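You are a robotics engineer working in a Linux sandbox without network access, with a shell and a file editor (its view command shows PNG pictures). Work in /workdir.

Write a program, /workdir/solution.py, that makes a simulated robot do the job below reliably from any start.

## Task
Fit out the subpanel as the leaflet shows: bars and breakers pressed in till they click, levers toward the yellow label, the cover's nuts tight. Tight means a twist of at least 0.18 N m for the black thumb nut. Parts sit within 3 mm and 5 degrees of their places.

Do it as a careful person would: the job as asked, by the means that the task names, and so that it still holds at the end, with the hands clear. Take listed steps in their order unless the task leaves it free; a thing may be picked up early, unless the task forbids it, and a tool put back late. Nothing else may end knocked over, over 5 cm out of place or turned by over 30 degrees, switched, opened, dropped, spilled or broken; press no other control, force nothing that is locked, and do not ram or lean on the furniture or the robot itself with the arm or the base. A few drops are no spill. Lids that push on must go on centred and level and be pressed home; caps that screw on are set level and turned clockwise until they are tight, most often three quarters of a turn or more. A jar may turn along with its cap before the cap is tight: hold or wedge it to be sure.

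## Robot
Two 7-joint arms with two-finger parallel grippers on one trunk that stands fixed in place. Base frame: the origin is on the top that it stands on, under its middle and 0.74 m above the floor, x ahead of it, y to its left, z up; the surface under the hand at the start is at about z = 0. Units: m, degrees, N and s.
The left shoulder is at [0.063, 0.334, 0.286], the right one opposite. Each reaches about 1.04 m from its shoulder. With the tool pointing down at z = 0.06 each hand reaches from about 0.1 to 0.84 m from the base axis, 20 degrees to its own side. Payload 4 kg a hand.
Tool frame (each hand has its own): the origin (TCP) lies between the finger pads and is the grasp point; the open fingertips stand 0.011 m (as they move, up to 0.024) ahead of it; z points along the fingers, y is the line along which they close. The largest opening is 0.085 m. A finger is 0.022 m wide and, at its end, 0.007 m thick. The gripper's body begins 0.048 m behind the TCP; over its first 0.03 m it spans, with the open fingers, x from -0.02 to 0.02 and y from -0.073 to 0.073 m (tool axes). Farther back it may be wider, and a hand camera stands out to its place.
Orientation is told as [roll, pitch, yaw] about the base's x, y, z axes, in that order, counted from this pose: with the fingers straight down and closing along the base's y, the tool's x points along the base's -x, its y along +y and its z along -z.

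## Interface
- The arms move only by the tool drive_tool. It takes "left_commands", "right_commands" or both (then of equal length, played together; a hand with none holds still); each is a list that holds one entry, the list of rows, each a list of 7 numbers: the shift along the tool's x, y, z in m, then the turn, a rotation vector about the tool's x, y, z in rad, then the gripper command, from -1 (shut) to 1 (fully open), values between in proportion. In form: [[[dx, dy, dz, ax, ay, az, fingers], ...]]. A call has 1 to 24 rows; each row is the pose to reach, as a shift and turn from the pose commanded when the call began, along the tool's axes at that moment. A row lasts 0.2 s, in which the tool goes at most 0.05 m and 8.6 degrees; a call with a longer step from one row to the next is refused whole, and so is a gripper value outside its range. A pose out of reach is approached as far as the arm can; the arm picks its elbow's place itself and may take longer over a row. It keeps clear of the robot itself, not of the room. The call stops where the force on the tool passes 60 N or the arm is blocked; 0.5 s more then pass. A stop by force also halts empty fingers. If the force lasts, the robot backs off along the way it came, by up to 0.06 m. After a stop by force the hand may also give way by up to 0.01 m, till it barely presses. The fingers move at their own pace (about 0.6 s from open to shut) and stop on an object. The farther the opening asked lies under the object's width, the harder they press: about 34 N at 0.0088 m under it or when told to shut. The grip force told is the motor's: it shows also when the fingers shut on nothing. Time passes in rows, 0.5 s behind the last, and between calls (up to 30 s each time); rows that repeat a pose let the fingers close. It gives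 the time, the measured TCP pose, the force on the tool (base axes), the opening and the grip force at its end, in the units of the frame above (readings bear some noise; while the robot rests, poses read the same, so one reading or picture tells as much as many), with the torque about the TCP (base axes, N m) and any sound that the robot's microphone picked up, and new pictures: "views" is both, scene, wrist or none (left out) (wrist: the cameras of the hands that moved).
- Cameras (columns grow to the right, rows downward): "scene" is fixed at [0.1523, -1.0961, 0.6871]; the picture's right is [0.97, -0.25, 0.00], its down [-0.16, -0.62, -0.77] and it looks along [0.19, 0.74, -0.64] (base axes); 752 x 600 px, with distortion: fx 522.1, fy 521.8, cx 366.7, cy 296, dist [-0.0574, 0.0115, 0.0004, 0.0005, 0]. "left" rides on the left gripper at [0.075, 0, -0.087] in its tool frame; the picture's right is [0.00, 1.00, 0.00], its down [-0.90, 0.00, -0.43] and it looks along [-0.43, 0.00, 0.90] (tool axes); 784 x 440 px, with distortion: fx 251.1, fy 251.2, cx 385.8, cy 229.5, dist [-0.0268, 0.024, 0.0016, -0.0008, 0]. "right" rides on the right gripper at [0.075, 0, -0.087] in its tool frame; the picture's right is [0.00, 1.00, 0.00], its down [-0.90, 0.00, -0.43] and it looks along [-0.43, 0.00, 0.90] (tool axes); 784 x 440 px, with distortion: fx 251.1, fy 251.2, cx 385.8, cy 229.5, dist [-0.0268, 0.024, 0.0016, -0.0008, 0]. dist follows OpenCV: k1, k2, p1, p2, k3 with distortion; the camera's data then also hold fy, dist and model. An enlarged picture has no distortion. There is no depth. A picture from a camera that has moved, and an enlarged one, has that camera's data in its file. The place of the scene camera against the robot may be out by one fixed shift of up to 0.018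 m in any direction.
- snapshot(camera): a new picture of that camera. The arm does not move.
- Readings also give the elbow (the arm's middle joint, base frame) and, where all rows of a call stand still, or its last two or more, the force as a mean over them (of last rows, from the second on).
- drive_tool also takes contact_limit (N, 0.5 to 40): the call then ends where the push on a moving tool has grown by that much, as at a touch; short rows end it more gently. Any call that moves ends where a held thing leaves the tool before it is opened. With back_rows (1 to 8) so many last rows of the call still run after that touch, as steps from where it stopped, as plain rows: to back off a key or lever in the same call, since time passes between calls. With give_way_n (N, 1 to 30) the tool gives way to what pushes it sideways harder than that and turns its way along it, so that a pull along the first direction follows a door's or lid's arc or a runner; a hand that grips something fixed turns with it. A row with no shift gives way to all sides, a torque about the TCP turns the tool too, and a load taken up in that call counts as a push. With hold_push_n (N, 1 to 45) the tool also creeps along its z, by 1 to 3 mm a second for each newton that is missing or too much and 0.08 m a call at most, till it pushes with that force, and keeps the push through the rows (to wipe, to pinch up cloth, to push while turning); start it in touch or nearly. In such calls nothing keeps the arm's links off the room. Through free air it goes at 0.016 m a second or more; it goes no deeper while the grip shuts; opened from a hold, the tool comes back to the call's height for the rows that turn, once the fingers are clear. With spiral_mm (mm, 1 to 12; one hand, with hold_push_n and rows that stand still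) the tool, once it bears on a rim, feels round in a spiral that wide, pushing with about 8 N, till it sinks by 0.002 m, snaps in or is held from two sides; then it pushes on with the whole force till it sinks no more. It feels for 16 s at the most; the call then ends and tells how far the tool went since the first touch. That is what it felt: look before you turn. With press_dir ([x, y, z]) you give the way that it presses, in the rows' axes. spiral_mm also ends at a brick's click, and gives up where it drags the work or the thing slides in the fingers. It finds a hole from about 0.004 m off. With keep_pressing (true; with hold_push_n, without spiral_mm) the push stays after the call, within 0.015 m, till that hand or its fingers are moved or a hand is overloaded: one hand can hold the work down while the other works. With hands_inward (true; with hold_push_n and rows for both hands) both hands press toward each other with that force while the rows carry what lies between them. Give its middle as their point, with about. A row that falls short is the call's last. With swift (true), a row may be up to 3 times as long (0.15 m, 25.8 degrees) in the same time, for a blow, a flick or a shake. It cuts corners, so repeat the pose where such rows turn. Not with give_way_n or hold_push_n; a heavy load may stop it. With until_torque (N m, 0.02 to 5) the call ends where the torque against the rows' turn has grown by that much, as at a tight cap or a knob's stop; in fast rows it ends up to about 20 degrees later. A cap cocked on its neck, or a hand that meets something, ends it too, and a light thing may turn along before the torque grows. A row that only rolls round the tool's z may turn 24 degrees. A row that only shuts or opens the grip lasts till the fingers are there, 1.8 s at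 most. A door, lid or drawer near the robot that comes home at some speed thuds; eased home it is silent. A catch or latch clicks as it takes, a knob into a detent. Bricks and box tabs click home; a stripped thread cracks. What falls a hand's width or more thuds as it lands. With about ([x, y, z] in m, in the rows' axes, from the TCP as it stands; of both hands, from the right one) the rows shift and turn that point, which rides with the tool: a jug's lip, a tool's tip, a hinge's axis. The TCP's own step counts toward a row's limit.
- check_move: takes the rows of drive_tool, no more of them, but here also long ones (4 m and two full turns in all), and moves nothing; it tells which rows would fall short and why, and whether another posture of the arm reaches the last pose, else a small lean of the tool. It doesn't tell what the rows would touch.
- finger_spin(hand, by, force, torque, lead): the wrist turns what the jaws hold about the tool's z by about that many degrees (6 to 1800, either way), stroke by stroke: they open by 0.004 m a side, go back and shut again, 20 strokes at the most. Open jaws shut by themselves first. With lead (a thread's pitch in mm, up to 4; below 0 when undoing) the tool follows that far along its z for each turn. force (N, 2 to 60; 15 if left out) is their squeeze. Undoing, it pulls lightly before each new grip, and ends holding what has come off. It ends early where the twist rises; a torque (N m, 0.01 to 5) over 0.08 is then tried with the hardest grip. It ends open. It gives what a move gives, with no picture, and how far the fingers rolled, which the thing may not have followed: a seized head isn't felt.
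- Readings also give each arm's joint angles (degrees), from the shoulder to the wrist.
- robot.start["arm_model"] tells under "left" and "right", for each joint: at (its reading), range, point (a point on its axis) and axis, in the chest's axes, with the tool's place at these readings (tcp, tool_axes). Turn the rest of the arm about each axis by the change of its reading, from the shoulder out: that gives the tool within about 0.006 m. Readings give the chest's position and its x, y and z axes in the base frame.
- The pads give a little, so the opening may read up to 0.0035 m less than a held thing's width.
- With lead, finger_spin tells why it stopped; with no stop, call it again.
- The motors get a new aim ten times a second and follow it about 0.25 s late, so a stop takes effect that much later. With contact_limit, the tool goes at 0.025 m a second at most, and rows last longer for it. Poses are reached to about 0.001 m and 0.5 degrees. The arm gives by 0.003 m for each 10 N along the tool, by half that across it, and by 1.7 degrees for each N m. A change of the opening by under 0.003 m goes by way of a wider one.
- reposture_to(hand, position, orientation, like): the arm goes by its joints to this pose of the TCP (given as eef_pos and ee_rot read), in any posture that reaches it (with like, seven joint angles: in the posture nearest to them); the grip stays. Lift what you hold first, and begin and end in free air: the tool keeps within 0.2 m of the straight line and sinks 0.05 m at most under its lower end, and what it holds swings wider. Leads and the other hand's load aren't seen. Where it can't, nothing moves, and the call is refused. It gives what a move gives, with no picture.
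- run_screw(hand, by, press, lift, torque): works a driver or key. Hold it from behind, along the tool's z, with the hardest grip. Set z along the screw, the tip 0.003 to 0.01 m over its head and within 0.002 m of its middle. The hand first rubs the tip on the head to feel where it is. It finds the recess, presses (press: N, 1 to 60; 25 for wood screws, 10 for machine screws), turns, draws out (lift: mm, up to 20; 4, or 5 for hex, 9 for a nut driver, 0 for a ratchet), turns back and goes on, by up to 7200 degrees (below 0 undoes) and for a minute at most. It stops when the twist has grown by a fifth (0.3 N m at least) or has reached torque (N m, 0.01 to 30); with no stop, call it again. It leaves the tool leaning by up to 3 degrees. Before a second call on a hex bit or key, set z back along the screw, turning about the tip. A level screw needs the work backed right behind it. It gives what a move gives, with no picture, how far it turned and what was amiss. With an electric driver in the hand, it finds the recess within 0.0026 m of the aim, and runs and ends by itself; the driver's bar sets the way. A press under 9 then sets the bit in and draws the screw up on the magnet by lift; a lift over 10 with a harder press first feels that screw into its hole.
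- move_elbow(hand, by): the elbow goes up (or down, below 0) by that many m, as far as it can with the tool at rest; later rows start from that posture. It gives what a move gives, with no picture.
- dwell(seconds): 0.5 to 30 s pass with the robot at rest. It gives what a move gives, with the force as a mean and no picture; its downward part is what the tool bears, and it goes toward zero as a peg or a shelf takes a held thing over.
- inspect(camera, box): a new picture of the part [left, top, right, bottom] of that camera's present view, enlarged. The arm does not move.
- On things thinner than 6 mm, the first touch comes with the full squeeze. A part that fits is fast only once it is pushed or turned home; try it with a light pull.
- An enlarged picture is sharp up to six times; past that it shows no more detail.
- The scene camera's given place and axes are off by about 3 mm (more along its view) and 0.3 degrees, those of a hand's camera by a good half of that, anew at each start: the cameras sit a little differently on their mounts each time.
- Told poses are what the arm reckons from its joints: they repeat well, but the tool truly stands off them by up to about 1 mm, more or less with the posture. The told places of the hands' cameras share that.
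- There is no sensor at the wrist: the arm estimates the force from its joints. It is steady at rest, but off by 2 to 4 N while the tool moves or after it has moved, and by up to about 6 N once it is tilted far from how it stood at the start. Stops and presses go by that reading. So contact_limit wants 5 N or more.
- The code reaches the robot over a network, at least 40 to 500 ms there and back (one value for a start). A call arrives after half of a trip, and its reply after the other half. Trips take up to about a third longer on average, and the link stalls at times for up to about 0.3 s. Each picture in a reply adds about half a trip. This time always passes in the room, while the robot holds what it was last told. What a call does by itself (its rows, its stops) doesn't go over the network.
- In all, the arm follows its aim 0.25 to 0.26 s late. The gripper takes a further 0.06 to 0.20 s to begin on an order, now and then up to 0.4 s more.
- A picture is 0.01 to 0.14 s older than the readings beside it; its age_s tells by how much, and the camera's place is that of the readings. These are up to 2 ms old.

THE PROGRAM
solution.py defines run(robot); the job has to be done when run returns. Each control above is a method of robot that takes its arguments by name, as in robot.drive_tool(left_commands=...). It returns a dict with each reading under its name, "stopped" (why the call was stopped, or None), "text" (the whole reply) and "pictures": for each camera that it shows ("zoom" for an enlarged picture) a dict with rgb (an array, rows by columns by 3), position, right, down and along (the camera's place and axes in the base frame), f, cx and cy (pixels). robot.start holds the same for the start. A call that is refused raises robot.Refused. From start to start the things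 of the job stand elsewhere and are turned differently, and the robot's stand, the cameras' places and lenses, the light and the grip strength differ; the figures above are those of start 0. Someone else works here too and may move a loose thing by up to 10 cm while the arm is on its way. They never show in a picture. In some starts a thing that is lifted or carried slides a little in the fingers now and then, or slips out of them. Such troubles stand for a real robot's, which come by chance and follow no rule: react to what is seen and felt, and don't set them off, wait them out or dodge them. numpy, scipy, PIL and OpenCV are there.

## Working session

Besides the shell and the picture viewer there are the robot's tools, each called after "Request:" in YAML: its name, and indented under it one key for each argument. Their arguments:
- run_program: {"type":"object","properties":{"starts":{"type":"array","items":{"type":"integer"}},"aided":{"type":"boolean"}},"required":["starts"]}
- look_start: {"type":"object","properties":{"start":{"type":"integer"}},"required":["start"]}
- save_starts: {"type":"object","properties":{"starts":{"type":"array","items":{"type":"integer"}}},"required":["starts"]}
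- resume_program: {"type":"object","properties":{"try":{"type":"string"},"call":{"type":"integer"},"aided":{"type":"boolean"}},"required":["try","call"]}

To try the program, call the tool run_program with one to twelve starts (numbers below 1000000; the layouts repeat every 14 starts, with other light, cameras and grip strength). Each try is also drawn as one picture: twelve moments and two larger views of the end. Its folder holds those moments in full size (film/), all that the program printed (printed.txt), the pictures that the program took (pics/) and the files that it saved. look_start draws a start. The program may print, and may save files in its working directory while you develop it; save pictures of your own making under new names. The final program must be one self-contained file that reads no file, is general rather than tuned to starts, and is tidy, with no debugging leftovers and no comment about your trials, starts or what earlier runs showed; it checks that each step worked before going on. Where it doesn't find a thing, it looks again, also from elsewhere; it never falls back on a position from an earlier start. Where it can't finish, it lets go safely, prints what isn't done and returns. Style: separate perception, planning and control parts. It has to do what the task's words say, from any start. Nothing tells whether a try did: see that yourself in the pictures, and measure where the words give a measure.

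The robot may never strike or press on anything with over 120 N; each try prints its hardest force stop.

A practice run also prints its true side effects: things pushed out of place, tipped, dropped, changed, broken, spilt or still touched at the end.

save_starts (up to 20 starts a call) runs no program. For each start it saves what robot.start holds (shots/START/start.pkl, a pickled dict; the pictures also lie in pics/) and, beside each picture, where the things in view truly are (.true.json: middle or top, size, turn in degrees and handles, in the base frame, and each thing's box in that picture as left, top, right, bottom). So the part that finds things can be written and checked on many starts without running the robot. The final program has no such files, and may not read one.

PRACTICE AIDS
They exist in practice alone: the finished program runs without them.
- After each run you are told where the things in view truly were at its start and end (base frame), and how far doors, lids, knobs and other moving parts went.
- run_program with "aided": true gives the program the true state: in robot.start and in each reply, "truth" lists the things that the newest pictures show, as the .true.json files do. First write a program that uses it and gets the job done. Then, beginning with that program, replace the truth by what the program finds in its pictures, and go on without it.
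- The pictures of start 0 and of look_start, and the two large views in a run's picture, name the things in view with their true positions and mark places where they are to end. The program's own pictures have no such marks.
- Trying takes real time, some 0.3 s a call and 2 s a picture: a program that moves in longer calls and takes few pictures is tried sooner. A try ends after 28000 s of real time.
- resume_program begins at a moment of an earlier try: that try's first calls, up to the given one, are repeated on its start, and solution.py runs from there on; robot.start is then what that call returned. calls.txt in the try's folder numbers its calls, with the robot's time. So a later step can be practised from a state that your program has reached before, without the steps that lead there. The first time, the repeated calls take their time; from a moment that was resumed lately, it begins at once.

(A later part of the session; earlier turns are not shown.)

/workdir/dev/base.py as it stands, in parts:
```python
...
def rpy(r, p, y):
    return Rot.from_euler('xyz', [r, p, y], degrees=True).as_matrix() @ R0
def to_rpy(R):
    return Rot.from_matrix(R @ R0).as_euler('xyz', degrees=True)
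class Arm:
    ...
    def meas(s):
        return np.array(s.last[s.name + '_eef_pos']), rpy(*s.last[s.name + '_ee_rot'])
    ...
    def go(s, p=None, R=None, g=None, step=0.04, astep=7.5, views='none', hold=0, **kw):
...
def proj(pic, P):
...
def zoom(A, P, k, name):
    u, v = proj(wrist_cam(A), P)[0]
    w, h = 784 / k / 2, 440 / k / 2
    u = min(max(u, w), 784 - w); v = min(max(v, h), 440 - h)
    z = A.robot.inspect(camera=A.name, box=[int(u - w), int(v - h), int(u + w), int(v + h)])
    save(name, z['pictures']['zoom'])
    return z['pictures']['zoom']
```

```bash
cd /workdir; cat > dev/mont.py <<'EOF'
import sys, cv2, numpy as np
def mont(files, out, cols=2, size=(784, 443)):
    ims = []
    for f in files:
        im = cv2.imread(f) if isinstance(f, str) else f
        s = min(size[0] / im.shape[1], size[1] / im.shape[0])
        im = cv2.resize(im, None, fx=s, fy=s, interpolation=cv2.INTER_AREA) if abs(s - 1) > 0.01 else im[:size[1], :size[0]]
        c = np.zeros((size[1], size[0], 3), np.uint8); c[:im.shape[0], :im.shape[1]] = im[:size[1], :size[0]]
        if isinstance(f, str): cv2.putText(c, f.split('/')[-1][:-4], (3, 14), 0, 0.5, (255, 0, 255), 1)
        ims.append(c)
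    while len(ims) % cols: ims.append(np.zeros_like(ims[0]))
    cv2.imwrite(out, np.vstack([np.hstack(ims[i:i + cols]) for i in range(0, len(ims), cols)]))
if __name__ == '__main__':
    cols = int(sys.argv[2]); w = 1568 // cols
    mont(sys.argv[3:], sys.argv[1], cols, (min(w, 784), min(w, 784) * 443 // 784))
EOF
cd runs/004_start3; python3 ../../dev/mont.py /tmp/a.png 2 h0.png h1.png h2.png h1_0.png h1_1.png h2_0.png
```

```text
(no output)
```

View /tmp/a.png

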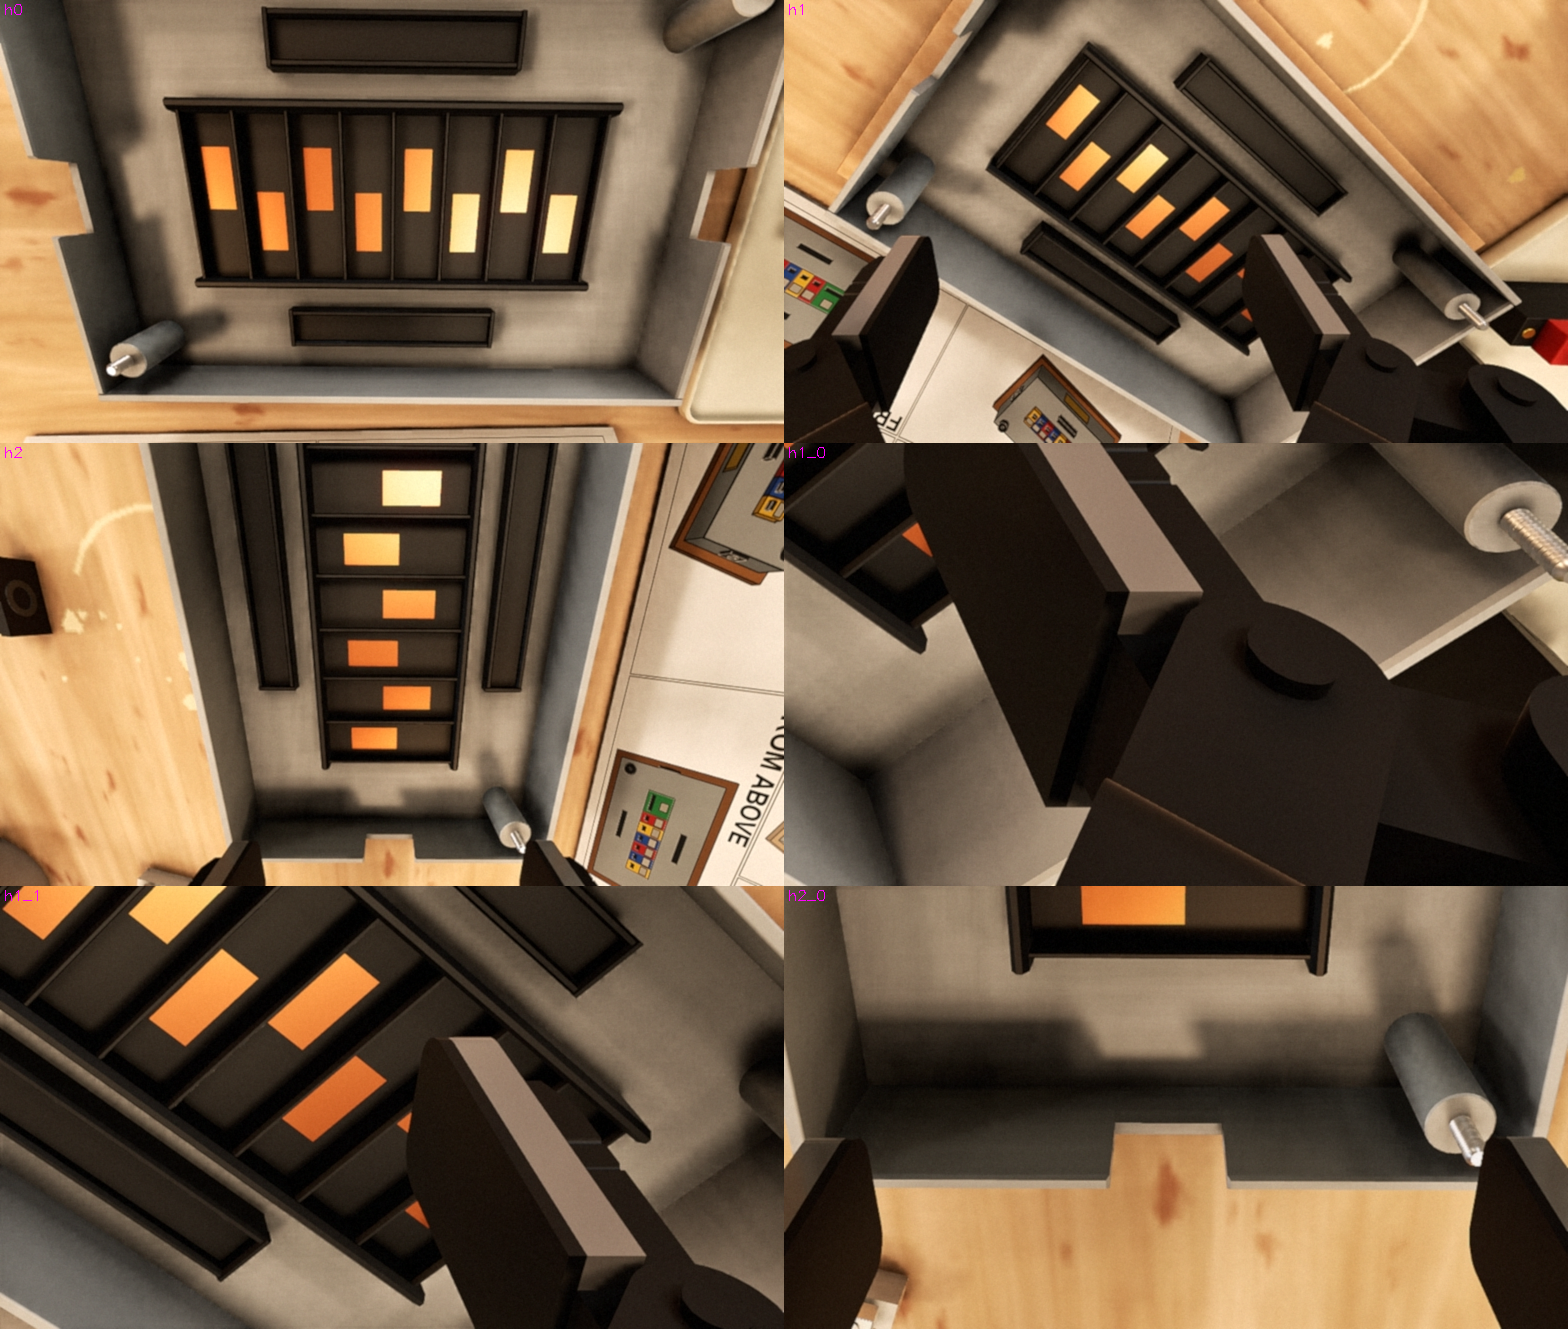

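```bash
cd /workdir/runs/004_start3; python3 ../../dev/mont.py /tmp/a.png 2 c1.png w1.png g0.png b1.png n1.png m0.png;  python3 ../../dev/mont.py /tmp/b.png 2 m1.png b2.png gb1.png n2.png
```

```text
(no output)
```

View /tmp/a.png

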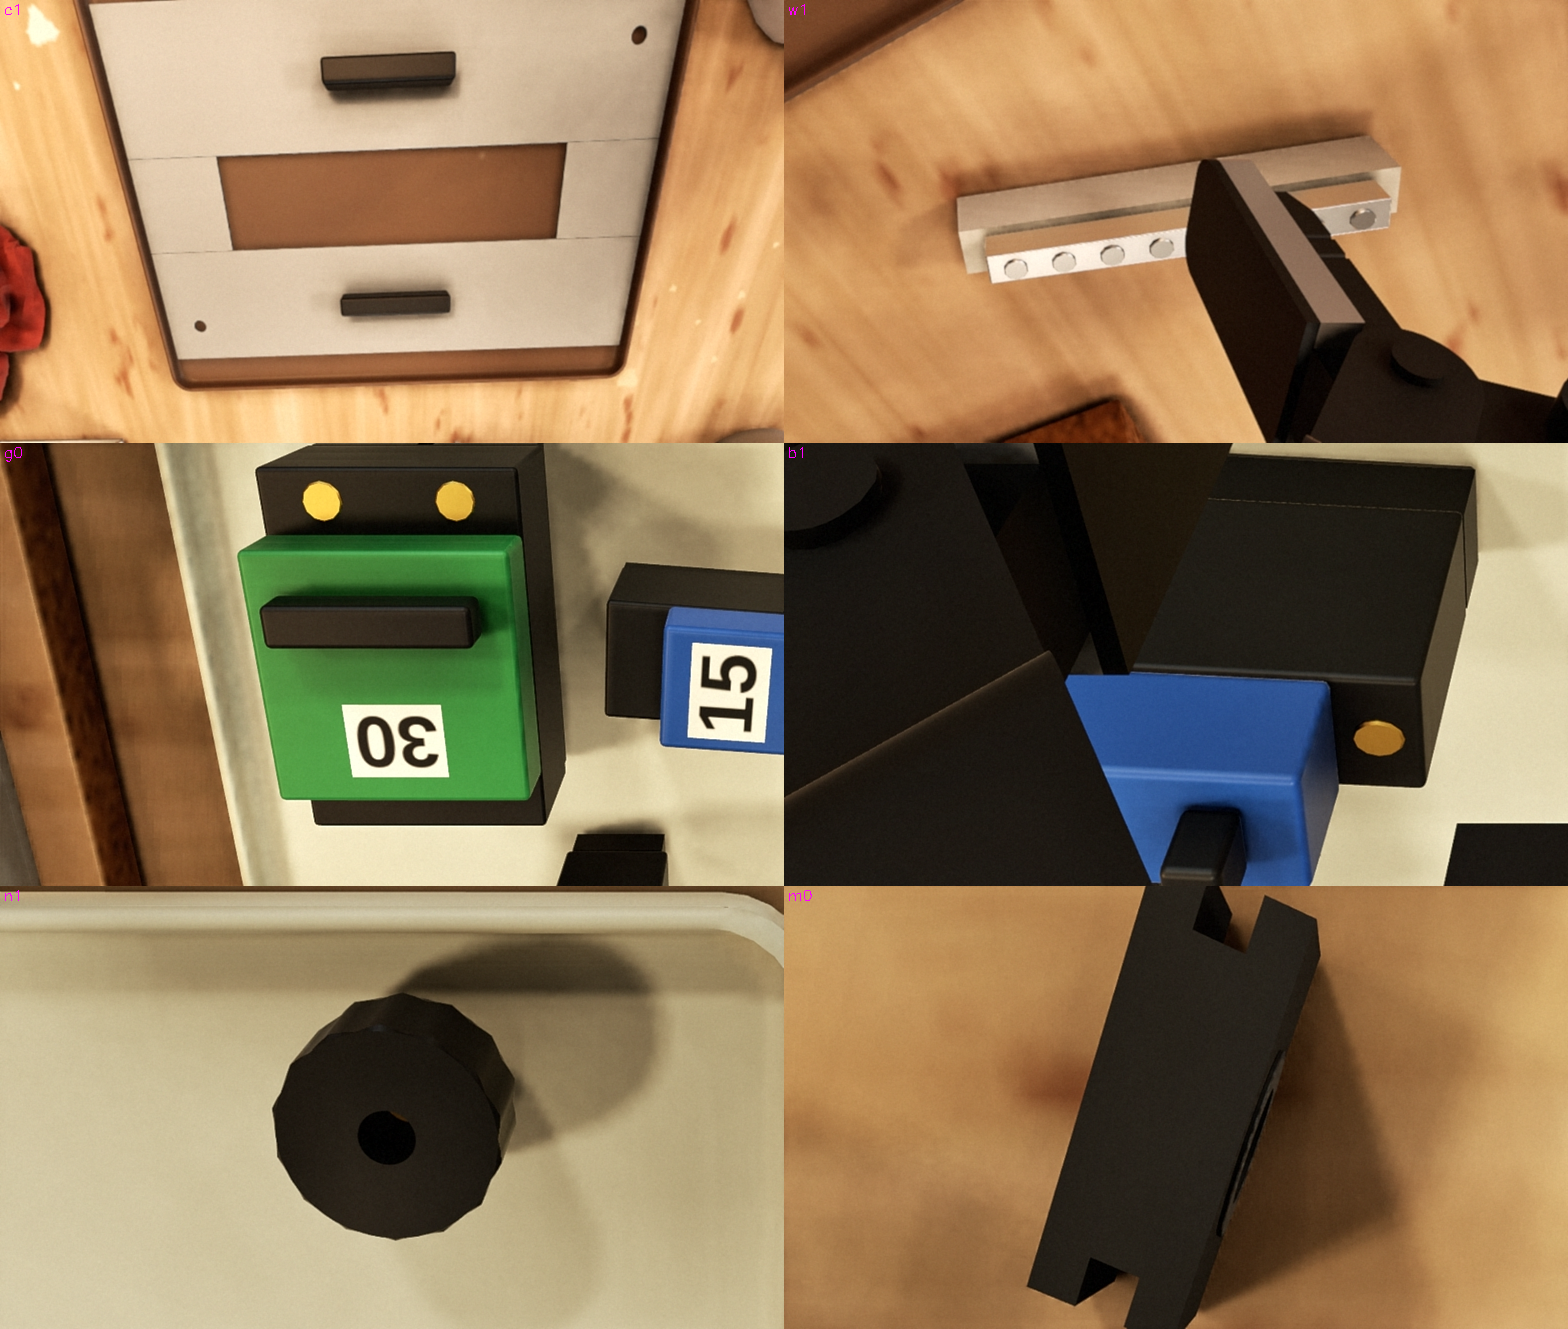

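View /tmp/b.png

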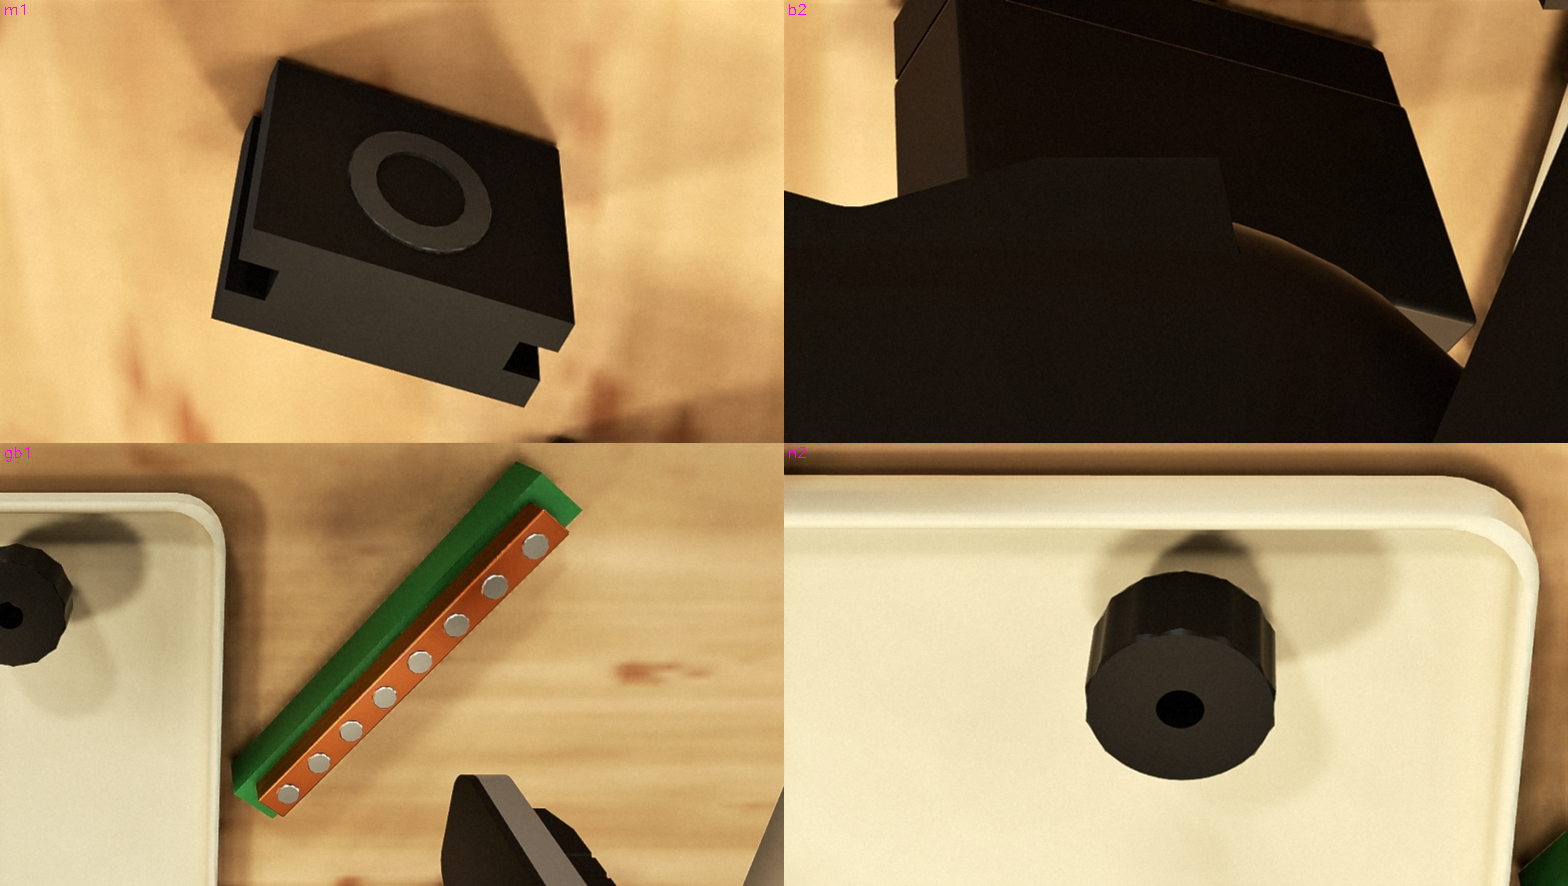

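```bash
cd /workdir; cat > dev/tri.py <<'EOF'
import pickle, numpy as np
def ray(pic,u,v):
    d=pic['right']*(u-pic['cx'])/pic['f']+pic['down']*(v-pic['cy'])/pic.get('fy',pic['f'])+pic['along']
    return pic['position'], d/np.linalg.norm(d)
def tri(obs):
    A=np.zeros((3,3));b=np.zeros(3)
    for pic,u,v in obs:
        o,d=ray(pic,u,v);M=np.eye(3)-np.outer(d,d);A+=M;b+=M@o
    return np.linalg.solve(A,b)
def onz(pic,u,v,z):
    o,d=ray(pic,u,v);return o+d*(z-o[2])/d[2]
def local(P,c,yaw):
    a=np.radians(yaw);R=np.array([[np.cos(a),-np.sin(a),0],[np.sin(a),np.cos(a),0],[0,0,1]])
    return np.round((R.T@(P-np.array([c[0],c[1],0])))*1000,1)
EOF
cd runs/004_start3; PYTHONPATH=../../dev python3 -c "
from tri import *
L=lambda n:pickle.load(open(n+'.pkl','rb'))
h0,h1,h2,h20=L('h0'),L('h1'),L('h2'),L('h2_0')
H=lambda P:local(P,(0.346,0.22),-91)
print('stud',H(tri([(h0,112,370),(h2,524,406),(h1,90,224)])))
print('post top',H(tri([(h0,129,360),(h2,515,390),(h1,101,208)])))
print('cu a',H(tri([(h0,201,146),(h2,352,305)])),'cu b',H(tri([(h0,236,210),(h2,395,284)])))
print('wall corner',H(tri([(h0,100,396),(h1,51,214)])))
print('notch bottom',H(tri([(h0,76,163),(h2,367,393)])),H(tri([(h0,89,233),(h2,412,393)])))
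print('notch top',H(tri([(h0,30,158),(h2,363,417)])),H(tri([(h0,57,236),(h2,415,417)])))
print('rail end',H(tri([(h0,164,102),(h2,326,326),(h1,303,43)])),H(tri([(h0,196,283),(h2,456,326),(h1,204,168)])))
print('holder',H(tri([(h0,263,9),(h2,259,246),(h1,417,54)])),H(tri([(h0,270,71),(h2,297,246),(h1,391,82)])))
print('holder',H(tri([(h0,290,309),(h2,483,248),(h1,259,222)])),H(tri([(h0,292,346),(h2,521,248),(h1,237,248)])))
for u,v in [(201,146),(229,147),(236,210),(210,209),(257,191),(285,192),(288,251),(263,251),(548,195),(578,195),(569,254),(542,253)]: print(H(onz(h0,u,v,0.021)))
g0=L('g0');G=lambda P:local(P,(0.33,0.478),-90)
for n,u,v,z in [('cap',238,108,.062),('cap',515,108,.062),('cap',536,357,.062),('cap',281,357,.062),('lab',342,262,.062),('lab',442,262,.062),('lab',449,334,.062),('lab',352,334,.062),('lev',260,165,.069),('lev',475,204,.069),('body',256,25,.048),('body',516,25,.048),('body',544,381,.048),('body',313,381,.048),('screw',321,57,.048),('screw',455,57,.048)]: print(n,G(onz(g0,u,v,z)))
c1=L('c1');C=lambda P:local(P,(0.287,-0.211),2)
for n,u,v,z in [('win',217,157,.007),('win',567,143,.007),('win',556,238,.007),('win',233,250,.007),('hole',639,35,.007),('hole',201,326,.007),('cor',179,359,.007),('cor',620,345,.007),('han',321,58,.025),('han',455,76,.025),('han',341,301,.025),('han',450,311,.025)]: print(n,C(onz(c1,u,v,z)))
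m1=L('m1');M=lambda P:local(P,(0.043,0.603),-112)
for u,v in [(253,229),(239,260),(279,271),(266,300),(225,289),(212,318),(524,407),(540,380),(503,369),(520,343),(558,352),(575,323)]: print(M(onz(m1,u,v,.03)))
gb=L('gb1');B=lambda P:local(P,(0.206,0.703),143)
for n,u,v,z in [('s',535,103,.024),('s',494,144,.024),('s',288,351,.024),('cu',544,67,.022),('cu',569,90,.022),('cu',283,375,.022),('cu',258,356,.022),('g',539,28,.014),('g',582,67,.014),('g',234,351,.014),('g',275,376,.014),('g0',517,18,0),('g0',231,317,0)]: print(n,B(onz(gb,u,v,z)))
"
```

```text
stud [132.6  74.5  81.8]
post top [132.9  74.9  66. ]
cu a [ 84.7 -21.6  54.7] cu b [59.7  2.5 97.1]
wall corner [149.9  92.2  69.9]
notch bottom [158.4 -15.6  29. ] [ 296.1   31.9 -188.7]
notch top [185.1 -18.6  21.8] [152.3  16.   65.9]
rail end [107.2 -41.9  31.4] [104.5  41.1  35.8]
holder [ 58.7 -77.4  27.3] [ 58.3 -56.8  23.2]
holder [57.6 55.7 23.5] [57.1 77.3 26.7]
[ 97.5 -25.2  21. ]
[ 83.3 -25.   21. ]
[83.6  4.2 21. ]
[97.5  4.  21. ]
[71.3 -5.2 21. ]
[56.5 -5.  21. ]
[57.3 24.5 21. ]
[71.3 24.8 21. ]
[-83.   -6.1  21. ]
[-98.9  -6.3  21. ]
[-99.7  23.3  21. ]
[-84.5  23.   21. ]
cap [ 22.2 -25.   62. ]
cap [-27.8 -25.1  62. ]
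cap [-27.9  24.   62. ]
cap [22.5 24.1 62. ]
lab [ 7.6  4.3 62. ]
lab [-11.4   4.2  62. ]
lab [-11.2  19.1  62. ]
lab [ 7.8 19.1 62. ]
lev [ 17.2 -16.4  69. ]
lev [-20.5  -9.3  69. ]
body [ 22.  -37.4  48. ]
body [-26.5 -37.5  48. ]
body [-26.4  35.7  48. ]
body [22.5 35.8 48. ]
screw [ 10.7 -31.5  48. ]
screw [-14.5 -31.6  48. ]
win [100.3 -26.6   7. ]
win [-101.7  -25.8    7. ]
win [-101.6   25.     7. ]
win [100.7  24.3   7. ]
hole [-133.1  -73.5    7. ]
hole [131.6  71.6   7. ]
cor [152.1  94.1   7. ]
cor [-153.9   95.7    7. ]
han [ 33. -66.  25.]
han [-34.6 -56.   25. ]
han [33.4 55.  25. ]
han [-34.3  63.8  25. ]
[ -6.8 -19.3  30. ]
[ -1.6 -19.2  30. ]
[ -1.8 -14.4  30. ]
[  3.2 -14.2  30. ]
[  3.3 -19.2  30. ]
[  8.4 -19.2  30. ]
[ 8.3 20.9 30. ]
[ 3.2 20.9 30. ]
[ 3.2 16.  30. ]
[-1.6 16.1 30. ]
[-1.9 20.9 30. ]
[-7.1 20.8 30. ]
s [42.8 -1.  24. ]
s [30.5 -0.9 24. ]
s [-41.8  -0.5  24. ]
cu [49.7  2.6 22. ]
cu [49.6 -5.9 22. ]
cu [-49.4  -5.6  22. ]
cu [-48.7   3.7  22. ]
g [55.8  6.1 14. ]
g [55.8 -8.8 14. ]
g [-55.4   5.9  14. ]
g [-55.1  -8.8  14. ]
g0 [56.   5.4  0. ]
g0 [-53.7   7.3   0. ]
```

```bash
cd /workdir; cat >> dev/base.py <<'EOF'
def skew(a):
    return np.array([[0, -a[2], a[1]], [a[2], 0, -a[0]], [-a[1], a[0], 0]])
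class Kin:
    def __init__(s, start, name):
        m = start['arm_model'][name]
        c = np.array(start['chest position']); C = np.array(start['chest axes']).T
        s.at = np.radians(m['at']); s.lo, s.hi = np.radians(m['range']).T
        s.pt = np.array(m['point']) @ C.T + c; s.ax = np.array(m['axis']) @ C.T
        s.ax /= np.linalg.norm(s.ax, axis=1)[:, None]
        s.tcp = C @ np.array(m['tcp']) + c; s.R = Rot.from_matrix(C @ np.array(m['tool_axes']).T).as_matrix()
        s.K = np.array([skew(a) for a in s.ax]); s.K2 = s.K @ s.K
    def fk(s, q):
        d = q - s.at
        Rs = np.eye(3) + np.sin(d)[:, None, None] * s.K + (1 - np.cos(d))[:, None, None] * s.K2
        R, t = np.eye(3), np.zeros(3); P = np.empty((7, 3)); A = np.empty((7, 3))
        for i in range(7):
            P[i] = R @ s.pt[i] + t; A[i] = R @ s.ax[i]
            R = R @ Rs[i]; t = P[i] - R @ s.pt[i]
        return R @ s.tcp + t, R @ s.R, P, A
    def ik(s, p, R):
        w = p - R[:, 2] * 0.31
        az = math.atan2(w[1] - s.pt[0, 1], w[0] - s.pt[0, 0])
        q = np.radians([0, 20, 0, 90, 0, 70, 0.0]); q[0] = az * s.ax[0, 2]
        _, Rq, _, A = s.fk(q)
        e = Rq.T @ R; q[6] = math.atan2(e[1, 0] - e[0, 1], e[0, 0] + e[1, 1]) * np.sign(A[6] @ Rq[:, 2])
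        free = [0, 1, 3, 4, 5, 6]
        for _ in range(40):
            pq, Rq, P, A = s.fk(q)
            e = np.r_[p - pq, 0.3 * Rot.from_matrix(R @ Rq.T).as_rotvec()]
            if np.abs(e).max() < 2e-4: break
            J = np.vstack([np.cross(A, pq - P).T, 0.3 * A.T])[:, free]
            dq = J.T @ np.linalg.solve(J @ J.T + 1e-4 * np.eye(6), e)
            q[free] += dq / max(1, np.abs(dq).max() / 0.5)
        q = (q + np.pi) % (2 * np.pi) - np.pi
        return q, np.abs(e).max()
def jump(A, p, R):
    k = Kin(A.robot.start, A.name)
    q, e = k.ik(np.array(p, float), R)
    t0 = A.last['time_s']
    try:
        r = A.robot.reposture_to(hand=A.name, position=list(map(float, p)), orientation=list(map(float, to_rpy(R))), like=list(map(float, np.degrees(q))))
    except A.robot.Refused as ex:
        print('REFUSED', p, np.degrees(q).round(), ex); return None
    A.last = r; A.p, A.R = np.array(p, float), R
    print('jump', A.name, p, 'want', np.degrees(q).round(), 'e%.4f' % e, 'got', np.round(r[A.name + '_joint angles']), r[A.name + '_eef_pos'], r[A.name + '_ee_rot'], 'dt %.1f' % (r['time_s'] - t0), r['stopped'])
    return r
def camat(c, yaw, pitch=0):
    R = rpy(0, pitch, yaw)
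    return np.array(c) - R @ [0.075, 0, -0.087], R
EOF
cat dev/base.py > solution.py; cat >> solution.py <<'EOF'
def run(robot):
    A = Arm(robot, 'right'); L = Arm(robot, 'left')
    H = np.array([0.346, 0.22, 0.03])
    k = 0
    for c, yaw in [((0.25, 0.22, 0.33), 0), ((0.346, 0.08, 0.33), 90), ((0.42, 0.2, 0.33), 180), ((0.346, 0.3, 0.33), -90), ((0.346, 0.2, 0.33), 90), ((0.33, 0.2, 0.33), 0)]:
        r = jump(A, *camat(c, yaw))
        A.go(hold=2)
        zoom(A, H, 1.7 if yaw in (0, 180) else 1.3, 'H%d' % k); k += 1
    print(r['text'])
    jump(A, *camat((0.28, 0.11, 0.19), 0)); A.go(hold=2)
    zoom(A, H + [0.075, -0.133, 0.04], 6, 'stud')
    zoom(A, H + [0.0, -0.153, 0.03], 5, 'notch')
    zoom(A, H + [0.0, -0.09, 0.0], 4, 'slot')
    jump(A, *camat((0.346, 0.03, 0.2), 90)); A.go(hold=2)
    zoom(A, H + [0.0, -0.153, 0.03], 6, 'notch2')
    zoom(A, H + [0.0, -0.09, 0.0], 6, 'slot2')
    jump(A, [0.33, -0.05, 0.26], rpy(0, 0, 0))
    jump(A, [0.33, 0.05, 0.30], rpy(0, -64.6, 90))
    jump(L, [0.33, 0.62, 0.3], rpy(0, 0, 0))
    jump(L, [0.35, 0.38, 0.27], rpy(0, 0, 90))
    for g in (1, 0.2, -0.7):
        L.go(g=g, hold=3); A.go(hold=1)
        print(L.last['left_gripper_width'], L.meas())
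        zoom(A, [0.35, 0.38, 0.34], 2.0, 'grip%d' % round(g * 10))
    jump(L, [0.35, 0.38, 0.27], rpy(0, 0, 0))
    L.go(hold=2)
    print(L.meas())
    zoom(A, [0.35, 0.38, 0.36], 1.5, 'gripside')
EOF
```

```text
(no output)
```

Request:
run_program:
  starts: [3]

```text
start 3: the program ran to its end; ended at 143 s after 43 calls; force stops 0; side effects: none; picture: runs/005_start3/film.png
truly, at the start (base frame, m): subpanel housing middle [0.346, 0.22, 0.044], turned -91.0 degrees; cable grommet middle [0.043, 0.603, 0.015], turned -112.0 degrees; cable grommet middle [0.126, 0.213, 0.015], turned 173.0 degrees; subpanel cover middle [0.287, -0.211, 0.015], turned 2.0 degrees; green double breaker middle [0.33, 0.478, 0.037], turned -90.0 degrees; red breaker middle [0.239, 0.47, 0.037], turned 37.0 degrees; yellow breaker middle [0.425, 0.514, 0.037], turned -90.0 degrees; blue breaker middle [0.096, 0.521, 0.033], turned 68.0 degrees; red breaker middle [0.4, 0.749, 0.033], turned 8.0 degrees; blue breaker middle [0.333, 0.555, 0.037], turned 176.0 degrees; yellow breaker middle [0.328, 0.735, 0.033], turned 75.0 degrees; white neutral bar middle [0.189, -0.015, 0.012], turned 160.0 degrees; green ground bar middle [0.206, 0.703, 0.012], turned 143.0 degrees; black thumb nut middle [0.189, 0.609, 0.015], turned 88.0 degrees; black thumb nut middle [0.153, 0.413, 0.011], turned 159.0 degrees; subpanel leaflet middle [0.59, 0.168, 0.133], turned -89.0 degrees
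truly, at the end (base frame, m): subpanel housing middle [0.346, 0.22, 0.044], turned -91.0 degrees; cable grommet middle [0.043, 0.603, 0.015], turned -112.0 degrees; cable grommet middle [0.126, 0.213, 0.015], turned 173.0 degrees; subpanel cover middle [0.287, -0.211, 0.015], turned 2.0 degrees; green double breaker middle [0.33, 0.478, 0.037], turned -90.0 degrees; red breaker middle [0.239, 0.47, 0.037], turned 37.0 degrees; yellow breaker middle [0.425, 0.514, 0.037], turned -90.0 degrees; blue breaker middle [0.096, 0.521, 0.033], turned 68.0 degrees; red breaker middle [0.4, 0.749, 0.033], turned 8.0 degrees; blue breaker middle [0.333, 0.555, 0.037], turned 176.0 degrees; yellow breaker middle [0.328, 0.735, 0.033], turned 75.0 degrees; white neutral bar middle [0.189, -0.015, 0.012], turned 160.0 degrees; green ground bar middle [0.206, 0.703, 0.012], turned 143.0 degrees; black thumb nut middle [0.189, 0.609, 0.015], turned 88.0 degrees; black thumb nut middle [0.153, 0.413, 0.011], turned 159.0 degrees; cream breaker tray middle [0.325, 0.54, 0.007], turned -90.0 degrees
f_pos: [0.4054, 0.1999, 0.2428]
right_ee_rot: [0.1, 0.0, -0.1]
right_force: [0.4, 0.6, 1.3]
right_ft_torque: [-0.2, -0.16, -0.16]
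right_gripper_width: 0.0853
right_finger_force: 0.0
right_joint angles: [56.1, 49.2, -1.9, 42.6, 1.4, 88.2, 122.5]
right_elbow: [0.2423, -0.069, 0.5609]
chest position: [0.0002, -0.0, 0.2858]
chest axes: [[1.0, 0.0, 0.0], [0.0, 1.0, 0.0], [0.0, 0.0, 1.0]]
jump right [0.355 0.11  0.103] want [ 56.  41.   0.  85.  -0.  53. 124.] e0.0000 got [ 57.  41.   2.  86.  -2.  53. 125.] [0.3552, 0.1097, 0.1031] [0.2, 0.0, -0.1] dt 2.9 None
jump right [0.346 0.105 0.113] want [  57.   40.    0.   87.   -0.   53. -147.] e0.0000 got [  58.   40.    2.   87.   -1.   53. -145.] [0.3458, 0.1053, 0.1132] [-0.3, 0.0, 90.1] dt 14.8 None
jump right [0.33, -0.05, 0.26] want [ 46.  14.   0. 100.  -0.  67. 134.] e0.0000 got [ 42.  14.  -4.  99.   1.  67. 133.] [0.3303, -0.0499, 0.26] [0.0, 0.1, -0.2] dt 15.1 None
jump right [0.33, 0.05, 0.3] want [ 20.  15.   0. 130. -91.  58. -39.] e0.0000 got [ 20.  15.   0. 130. -91.  58. -39.] [0.3295, 0.0501, 0.3] [-0.6, -64.5, 90.8] dt 9.4 None
jump left [0.33, 0.62, 0.3] want [ -47.   13.    0.   93.    0.   74. -133.] e0.0000 got [ -44.   13.    4.   93.   -1.   74. -132.] [0.3303, 0.62, 0.3] [-0.1, -0.1, 0.2] dt 106.3 None
jump left [0.35, 0.38, 0.27] want [-10.   1.   0. 113.   0.  66. 100.] e0.0000 got [-20.   1. -10. 113.   0.  66. 100.] [0.3495, 0.3802, 0.2702] [0.0, 0.1, 90.1] dt 12.5 None
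0.0853 (array([0.3499, 0.3795, 0.2701]), array([[-3.49064610e-03, -9.99993908e-01, -6.09233293e-06],
       [-9.99992385e-01,  3.49065142e-03, -1.74531773e-03],
       [ 1.74532837e-03,  1.08420217e-19, -9.99998477e-01]]))
0.0513 (array([0.3499, 0.3795, 0.2701]), array([[-3.49064610e-03, -9.99993908e-01, -6.09233293e-06],
       [-9.99992385e-01,  3.49065142e-03, -1.74531773e-03],
       [ 1.74532837e-03,  1.08420217e-19, -9.99998477e-01]]))
0.0124 (array([0.3499, 0.3795, 0.2701]), array([[-3.49064610e-03, -9.99993908e-01, -6.09233293e-06],
       [-9.99992385e-01,  3.49065142e-03, -1.74531773e-03],
       [ 1.74532837e-03,  1.08420217e-19, -9.99998477e-01]]))
jump left [0.35, 0.38, 0.27] want [ -10.    1.    0.  113.    0.   66. -170.] e0.0000 got [ -13.    1.   -3.  113.    0.   66. -170.] [0.35, 0.3803, 0.2698] [0.2, 0.1, -0.3] dt 15.4 None
(array([0.35  , 0.3803, 0.2698]), array([[-0.99998477,  0.00524202, -0.00172702],
       [ 0.00523596,  0.99998017,  0.00349974],
       [ 0.00174533,  0.00349065, -0.99999238]]))
```

```bash
cd /workdir/runs/005_start3; python3 ../../dev/mont.py /tmp/a.png 2 stud.png notch.png slot2.png notch2.png grip-7.png gripside.png
```

```text
(no output)
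```

View /tmp/a.png

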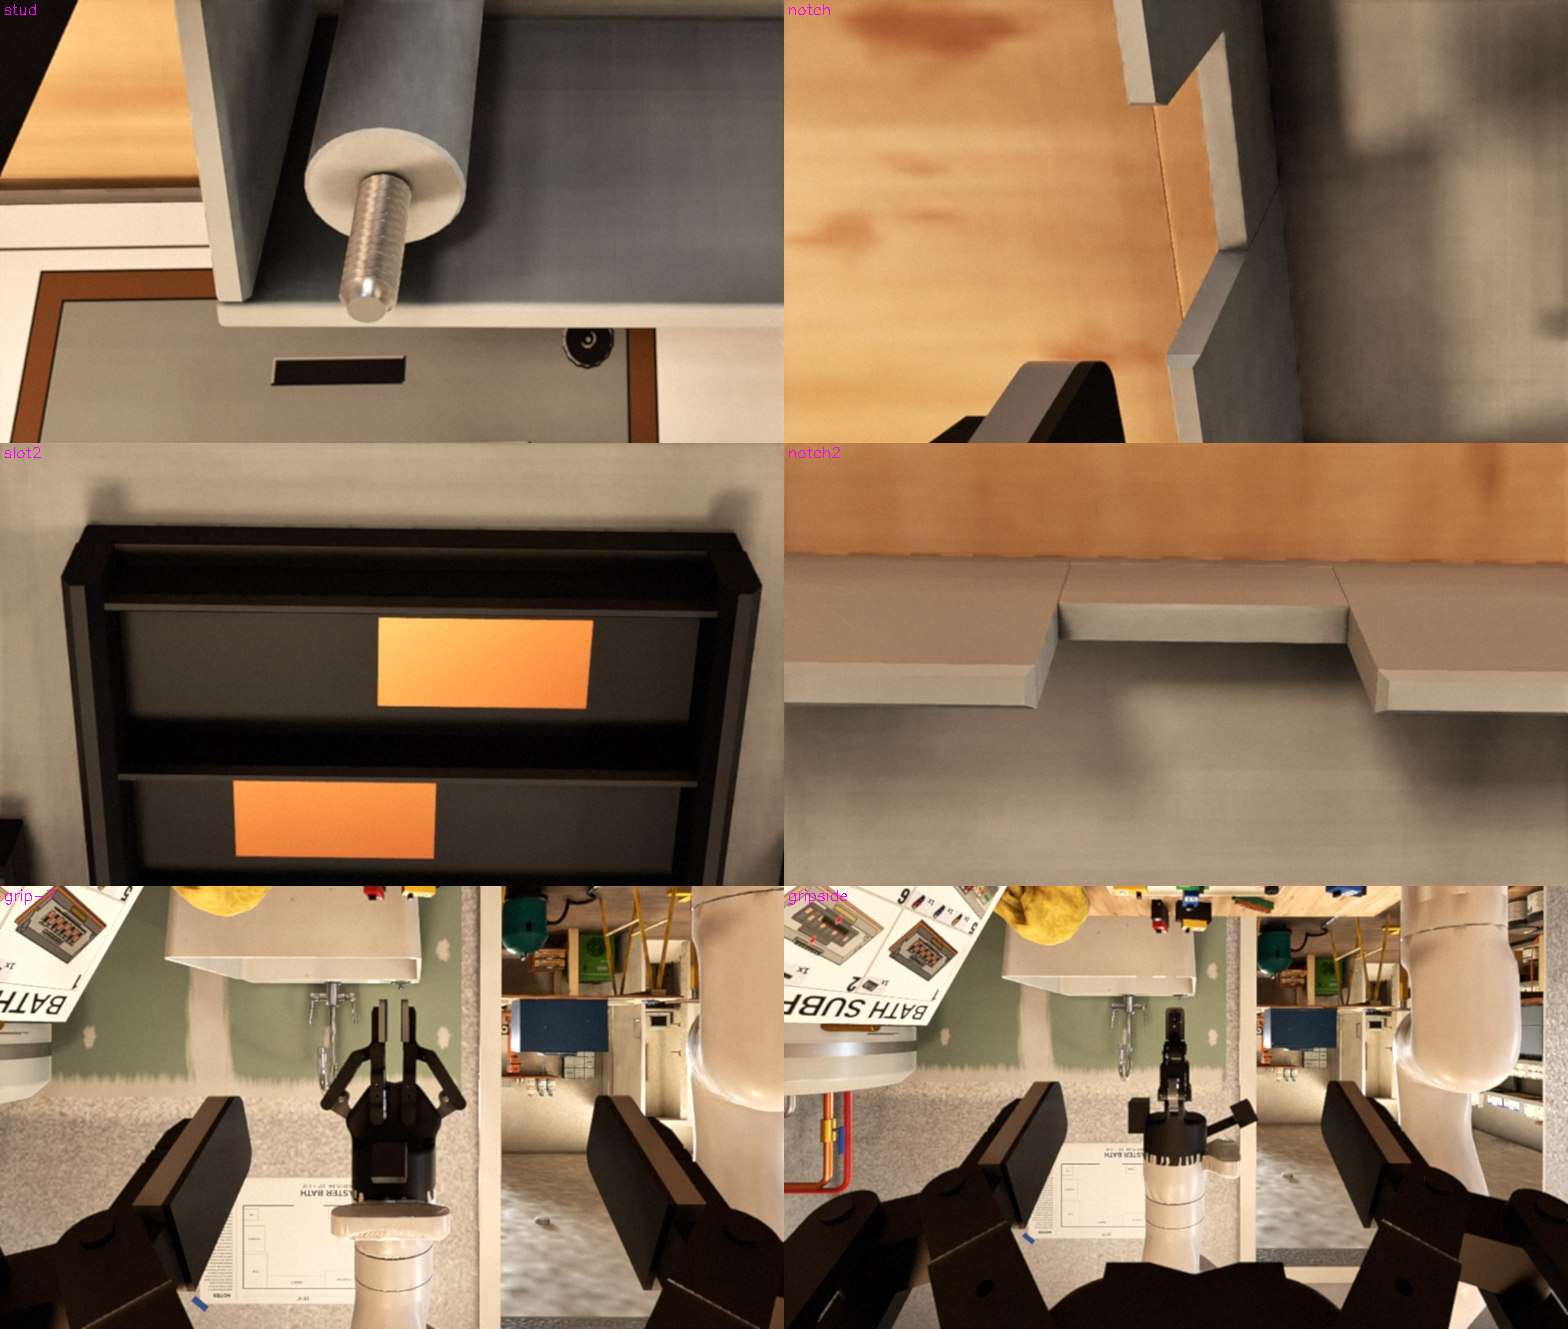

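```bash
cd /workdir/runs/005_start3; PYTHONPATH=../../dev python3 -c "
from base import *
out=[]
for n in ['grip10','grip2','grip-7','gripside']:
    pic=pickle.load(open(n+'.pkl','rb'))
    s=2.2
    xs=(np.arange(390)-195)/s; zs=(620-np.arange(620))/s-40
    X,Z=np.meshgrid(xs,zs)
    P=np.stack([0.35+X/1000,np.full_like(X,0.3795-(0.011 if n!='gripside' else 0)),0.27+Z/1000],-1).reshape(-1,3)
    uv=proj(pic,P).reshape(620,390,2).astype(np.float32)
    im=cv2.remap(pic['rgb'][...,::-1],uv[...,0],uv[...,1],cv2.INTER_CUBIC)
    im=(255*(im/255.)**0.6).astype(np.uint8)
    for z in range(-40,240,20):
        v=int(620-(z+40)*s); cv2.line(im,(0,v),(390,v),(255,0,255),1); cv2.putText(im,str(z),(0,v-2),0,0.4,(255,0,0),1)
    for x in range(-80,81,20):
        u=int(195+x*s); cv2.line(im,(u,0),(u,620),(0,200,0),1); cv2.putText(im,str(x),(u,12),0,0.35,(255,0,0),1)
    out.append(im)
cv2.imwrite('/tmp/a.png',np.hstack(out))
"; grep -c . calls.txt; head -c 1500 printed.txt
```

```text
43
jump right [0.325 0.22  0.243] want [ 64.  45.   0.  51.  -0.  84. 116.] e0.0000 got [ 63.  45.  -2.  50.   1.  84. 115.] [0.3251, 0.2202, 0.2429] [0.0, -0.1, 0.0] dt 1.7 None
jump right [0.346 0.155 0.243] want [  59.   37.    0.   65.   -0.   78. -149.] e0.0000 got [  60.   37.    2.   65.   -1.   78. -149.] [0.3463, 0.1551, 0.2434] [-0.2, -0.1, 90.2] dt 14.2 None
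jump right [0.345 0.2   0.243] want [ 62.  44.   0.  53.  -0.  83. -62.] e0.0000 got [ 61.  44.  -1.  53.   1.  83. -62.] [0.3444, 0.2001, 0.2434] [0.2, -0.1, -179.9] dt 5.3 None
jump right [0.346 0.225 0.243] want [63. 48.  0. 46. -0. 87. 27.] e0.0001 got [62. 48. -1. 46.  1. 87. 27.] [0.3457, 0.2249, 0.2431] [0.1, 0.0, -90.2] dt 5.4 None
jump right [0.346 0.275 0.243] want [  65.   58.    0.   23.   -0.   98. -155.] e0.0001 got [  65.   58.    3.   24.   -2.   98. -154.] [0.3461, 0.2751, 0.2428] [-0.2, 0.0, 90.0] dt 10.0 None
jump right [0.405 0.2   0.243] want [ 57.  49.   0.  43.  -0.  88. 123.] e0.0002 got [ 56.  49.  -2.  43.   1.  88. 122.] [0.4054, 0.1999, 0.2428] [0.1, 0.0, -0.1] dt 14.9 None
time_s: 57.5
left_eef_pos: [0.0645, 0.8013, 0.2894]
left_ee_rot: [0.0, 0.0, 0.1]
left_force: [0.4, -0.3, -1.1]
left_ft_torque: [0.0, 0.05, 0.02]
left_gripper_width: 0.0853
left_finger_force: 0.1
left_joint angles: [-81.1, 23.2, 12.9, 80.7, -5.2, 76.6, -85.8]
left_elbow: [0.0799, 0.496, 0.672]
right_eef_pos: [0.4054, 0.1999, 0.2428]
right_ee_rot: [0.1, 0.0, -0.1]
right_force: [0.4, 0.6, 1.3]
right_ft_torque: [-0.2, -0Traceback (most recent call last):
  File "<string>", line 2, in <module>
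    from base import *
  File "/workdir/dev/base.py", line 2, in <module>
    import numpy as np, cv2
ModuleNotFoundError: No module named 'cv2'
```

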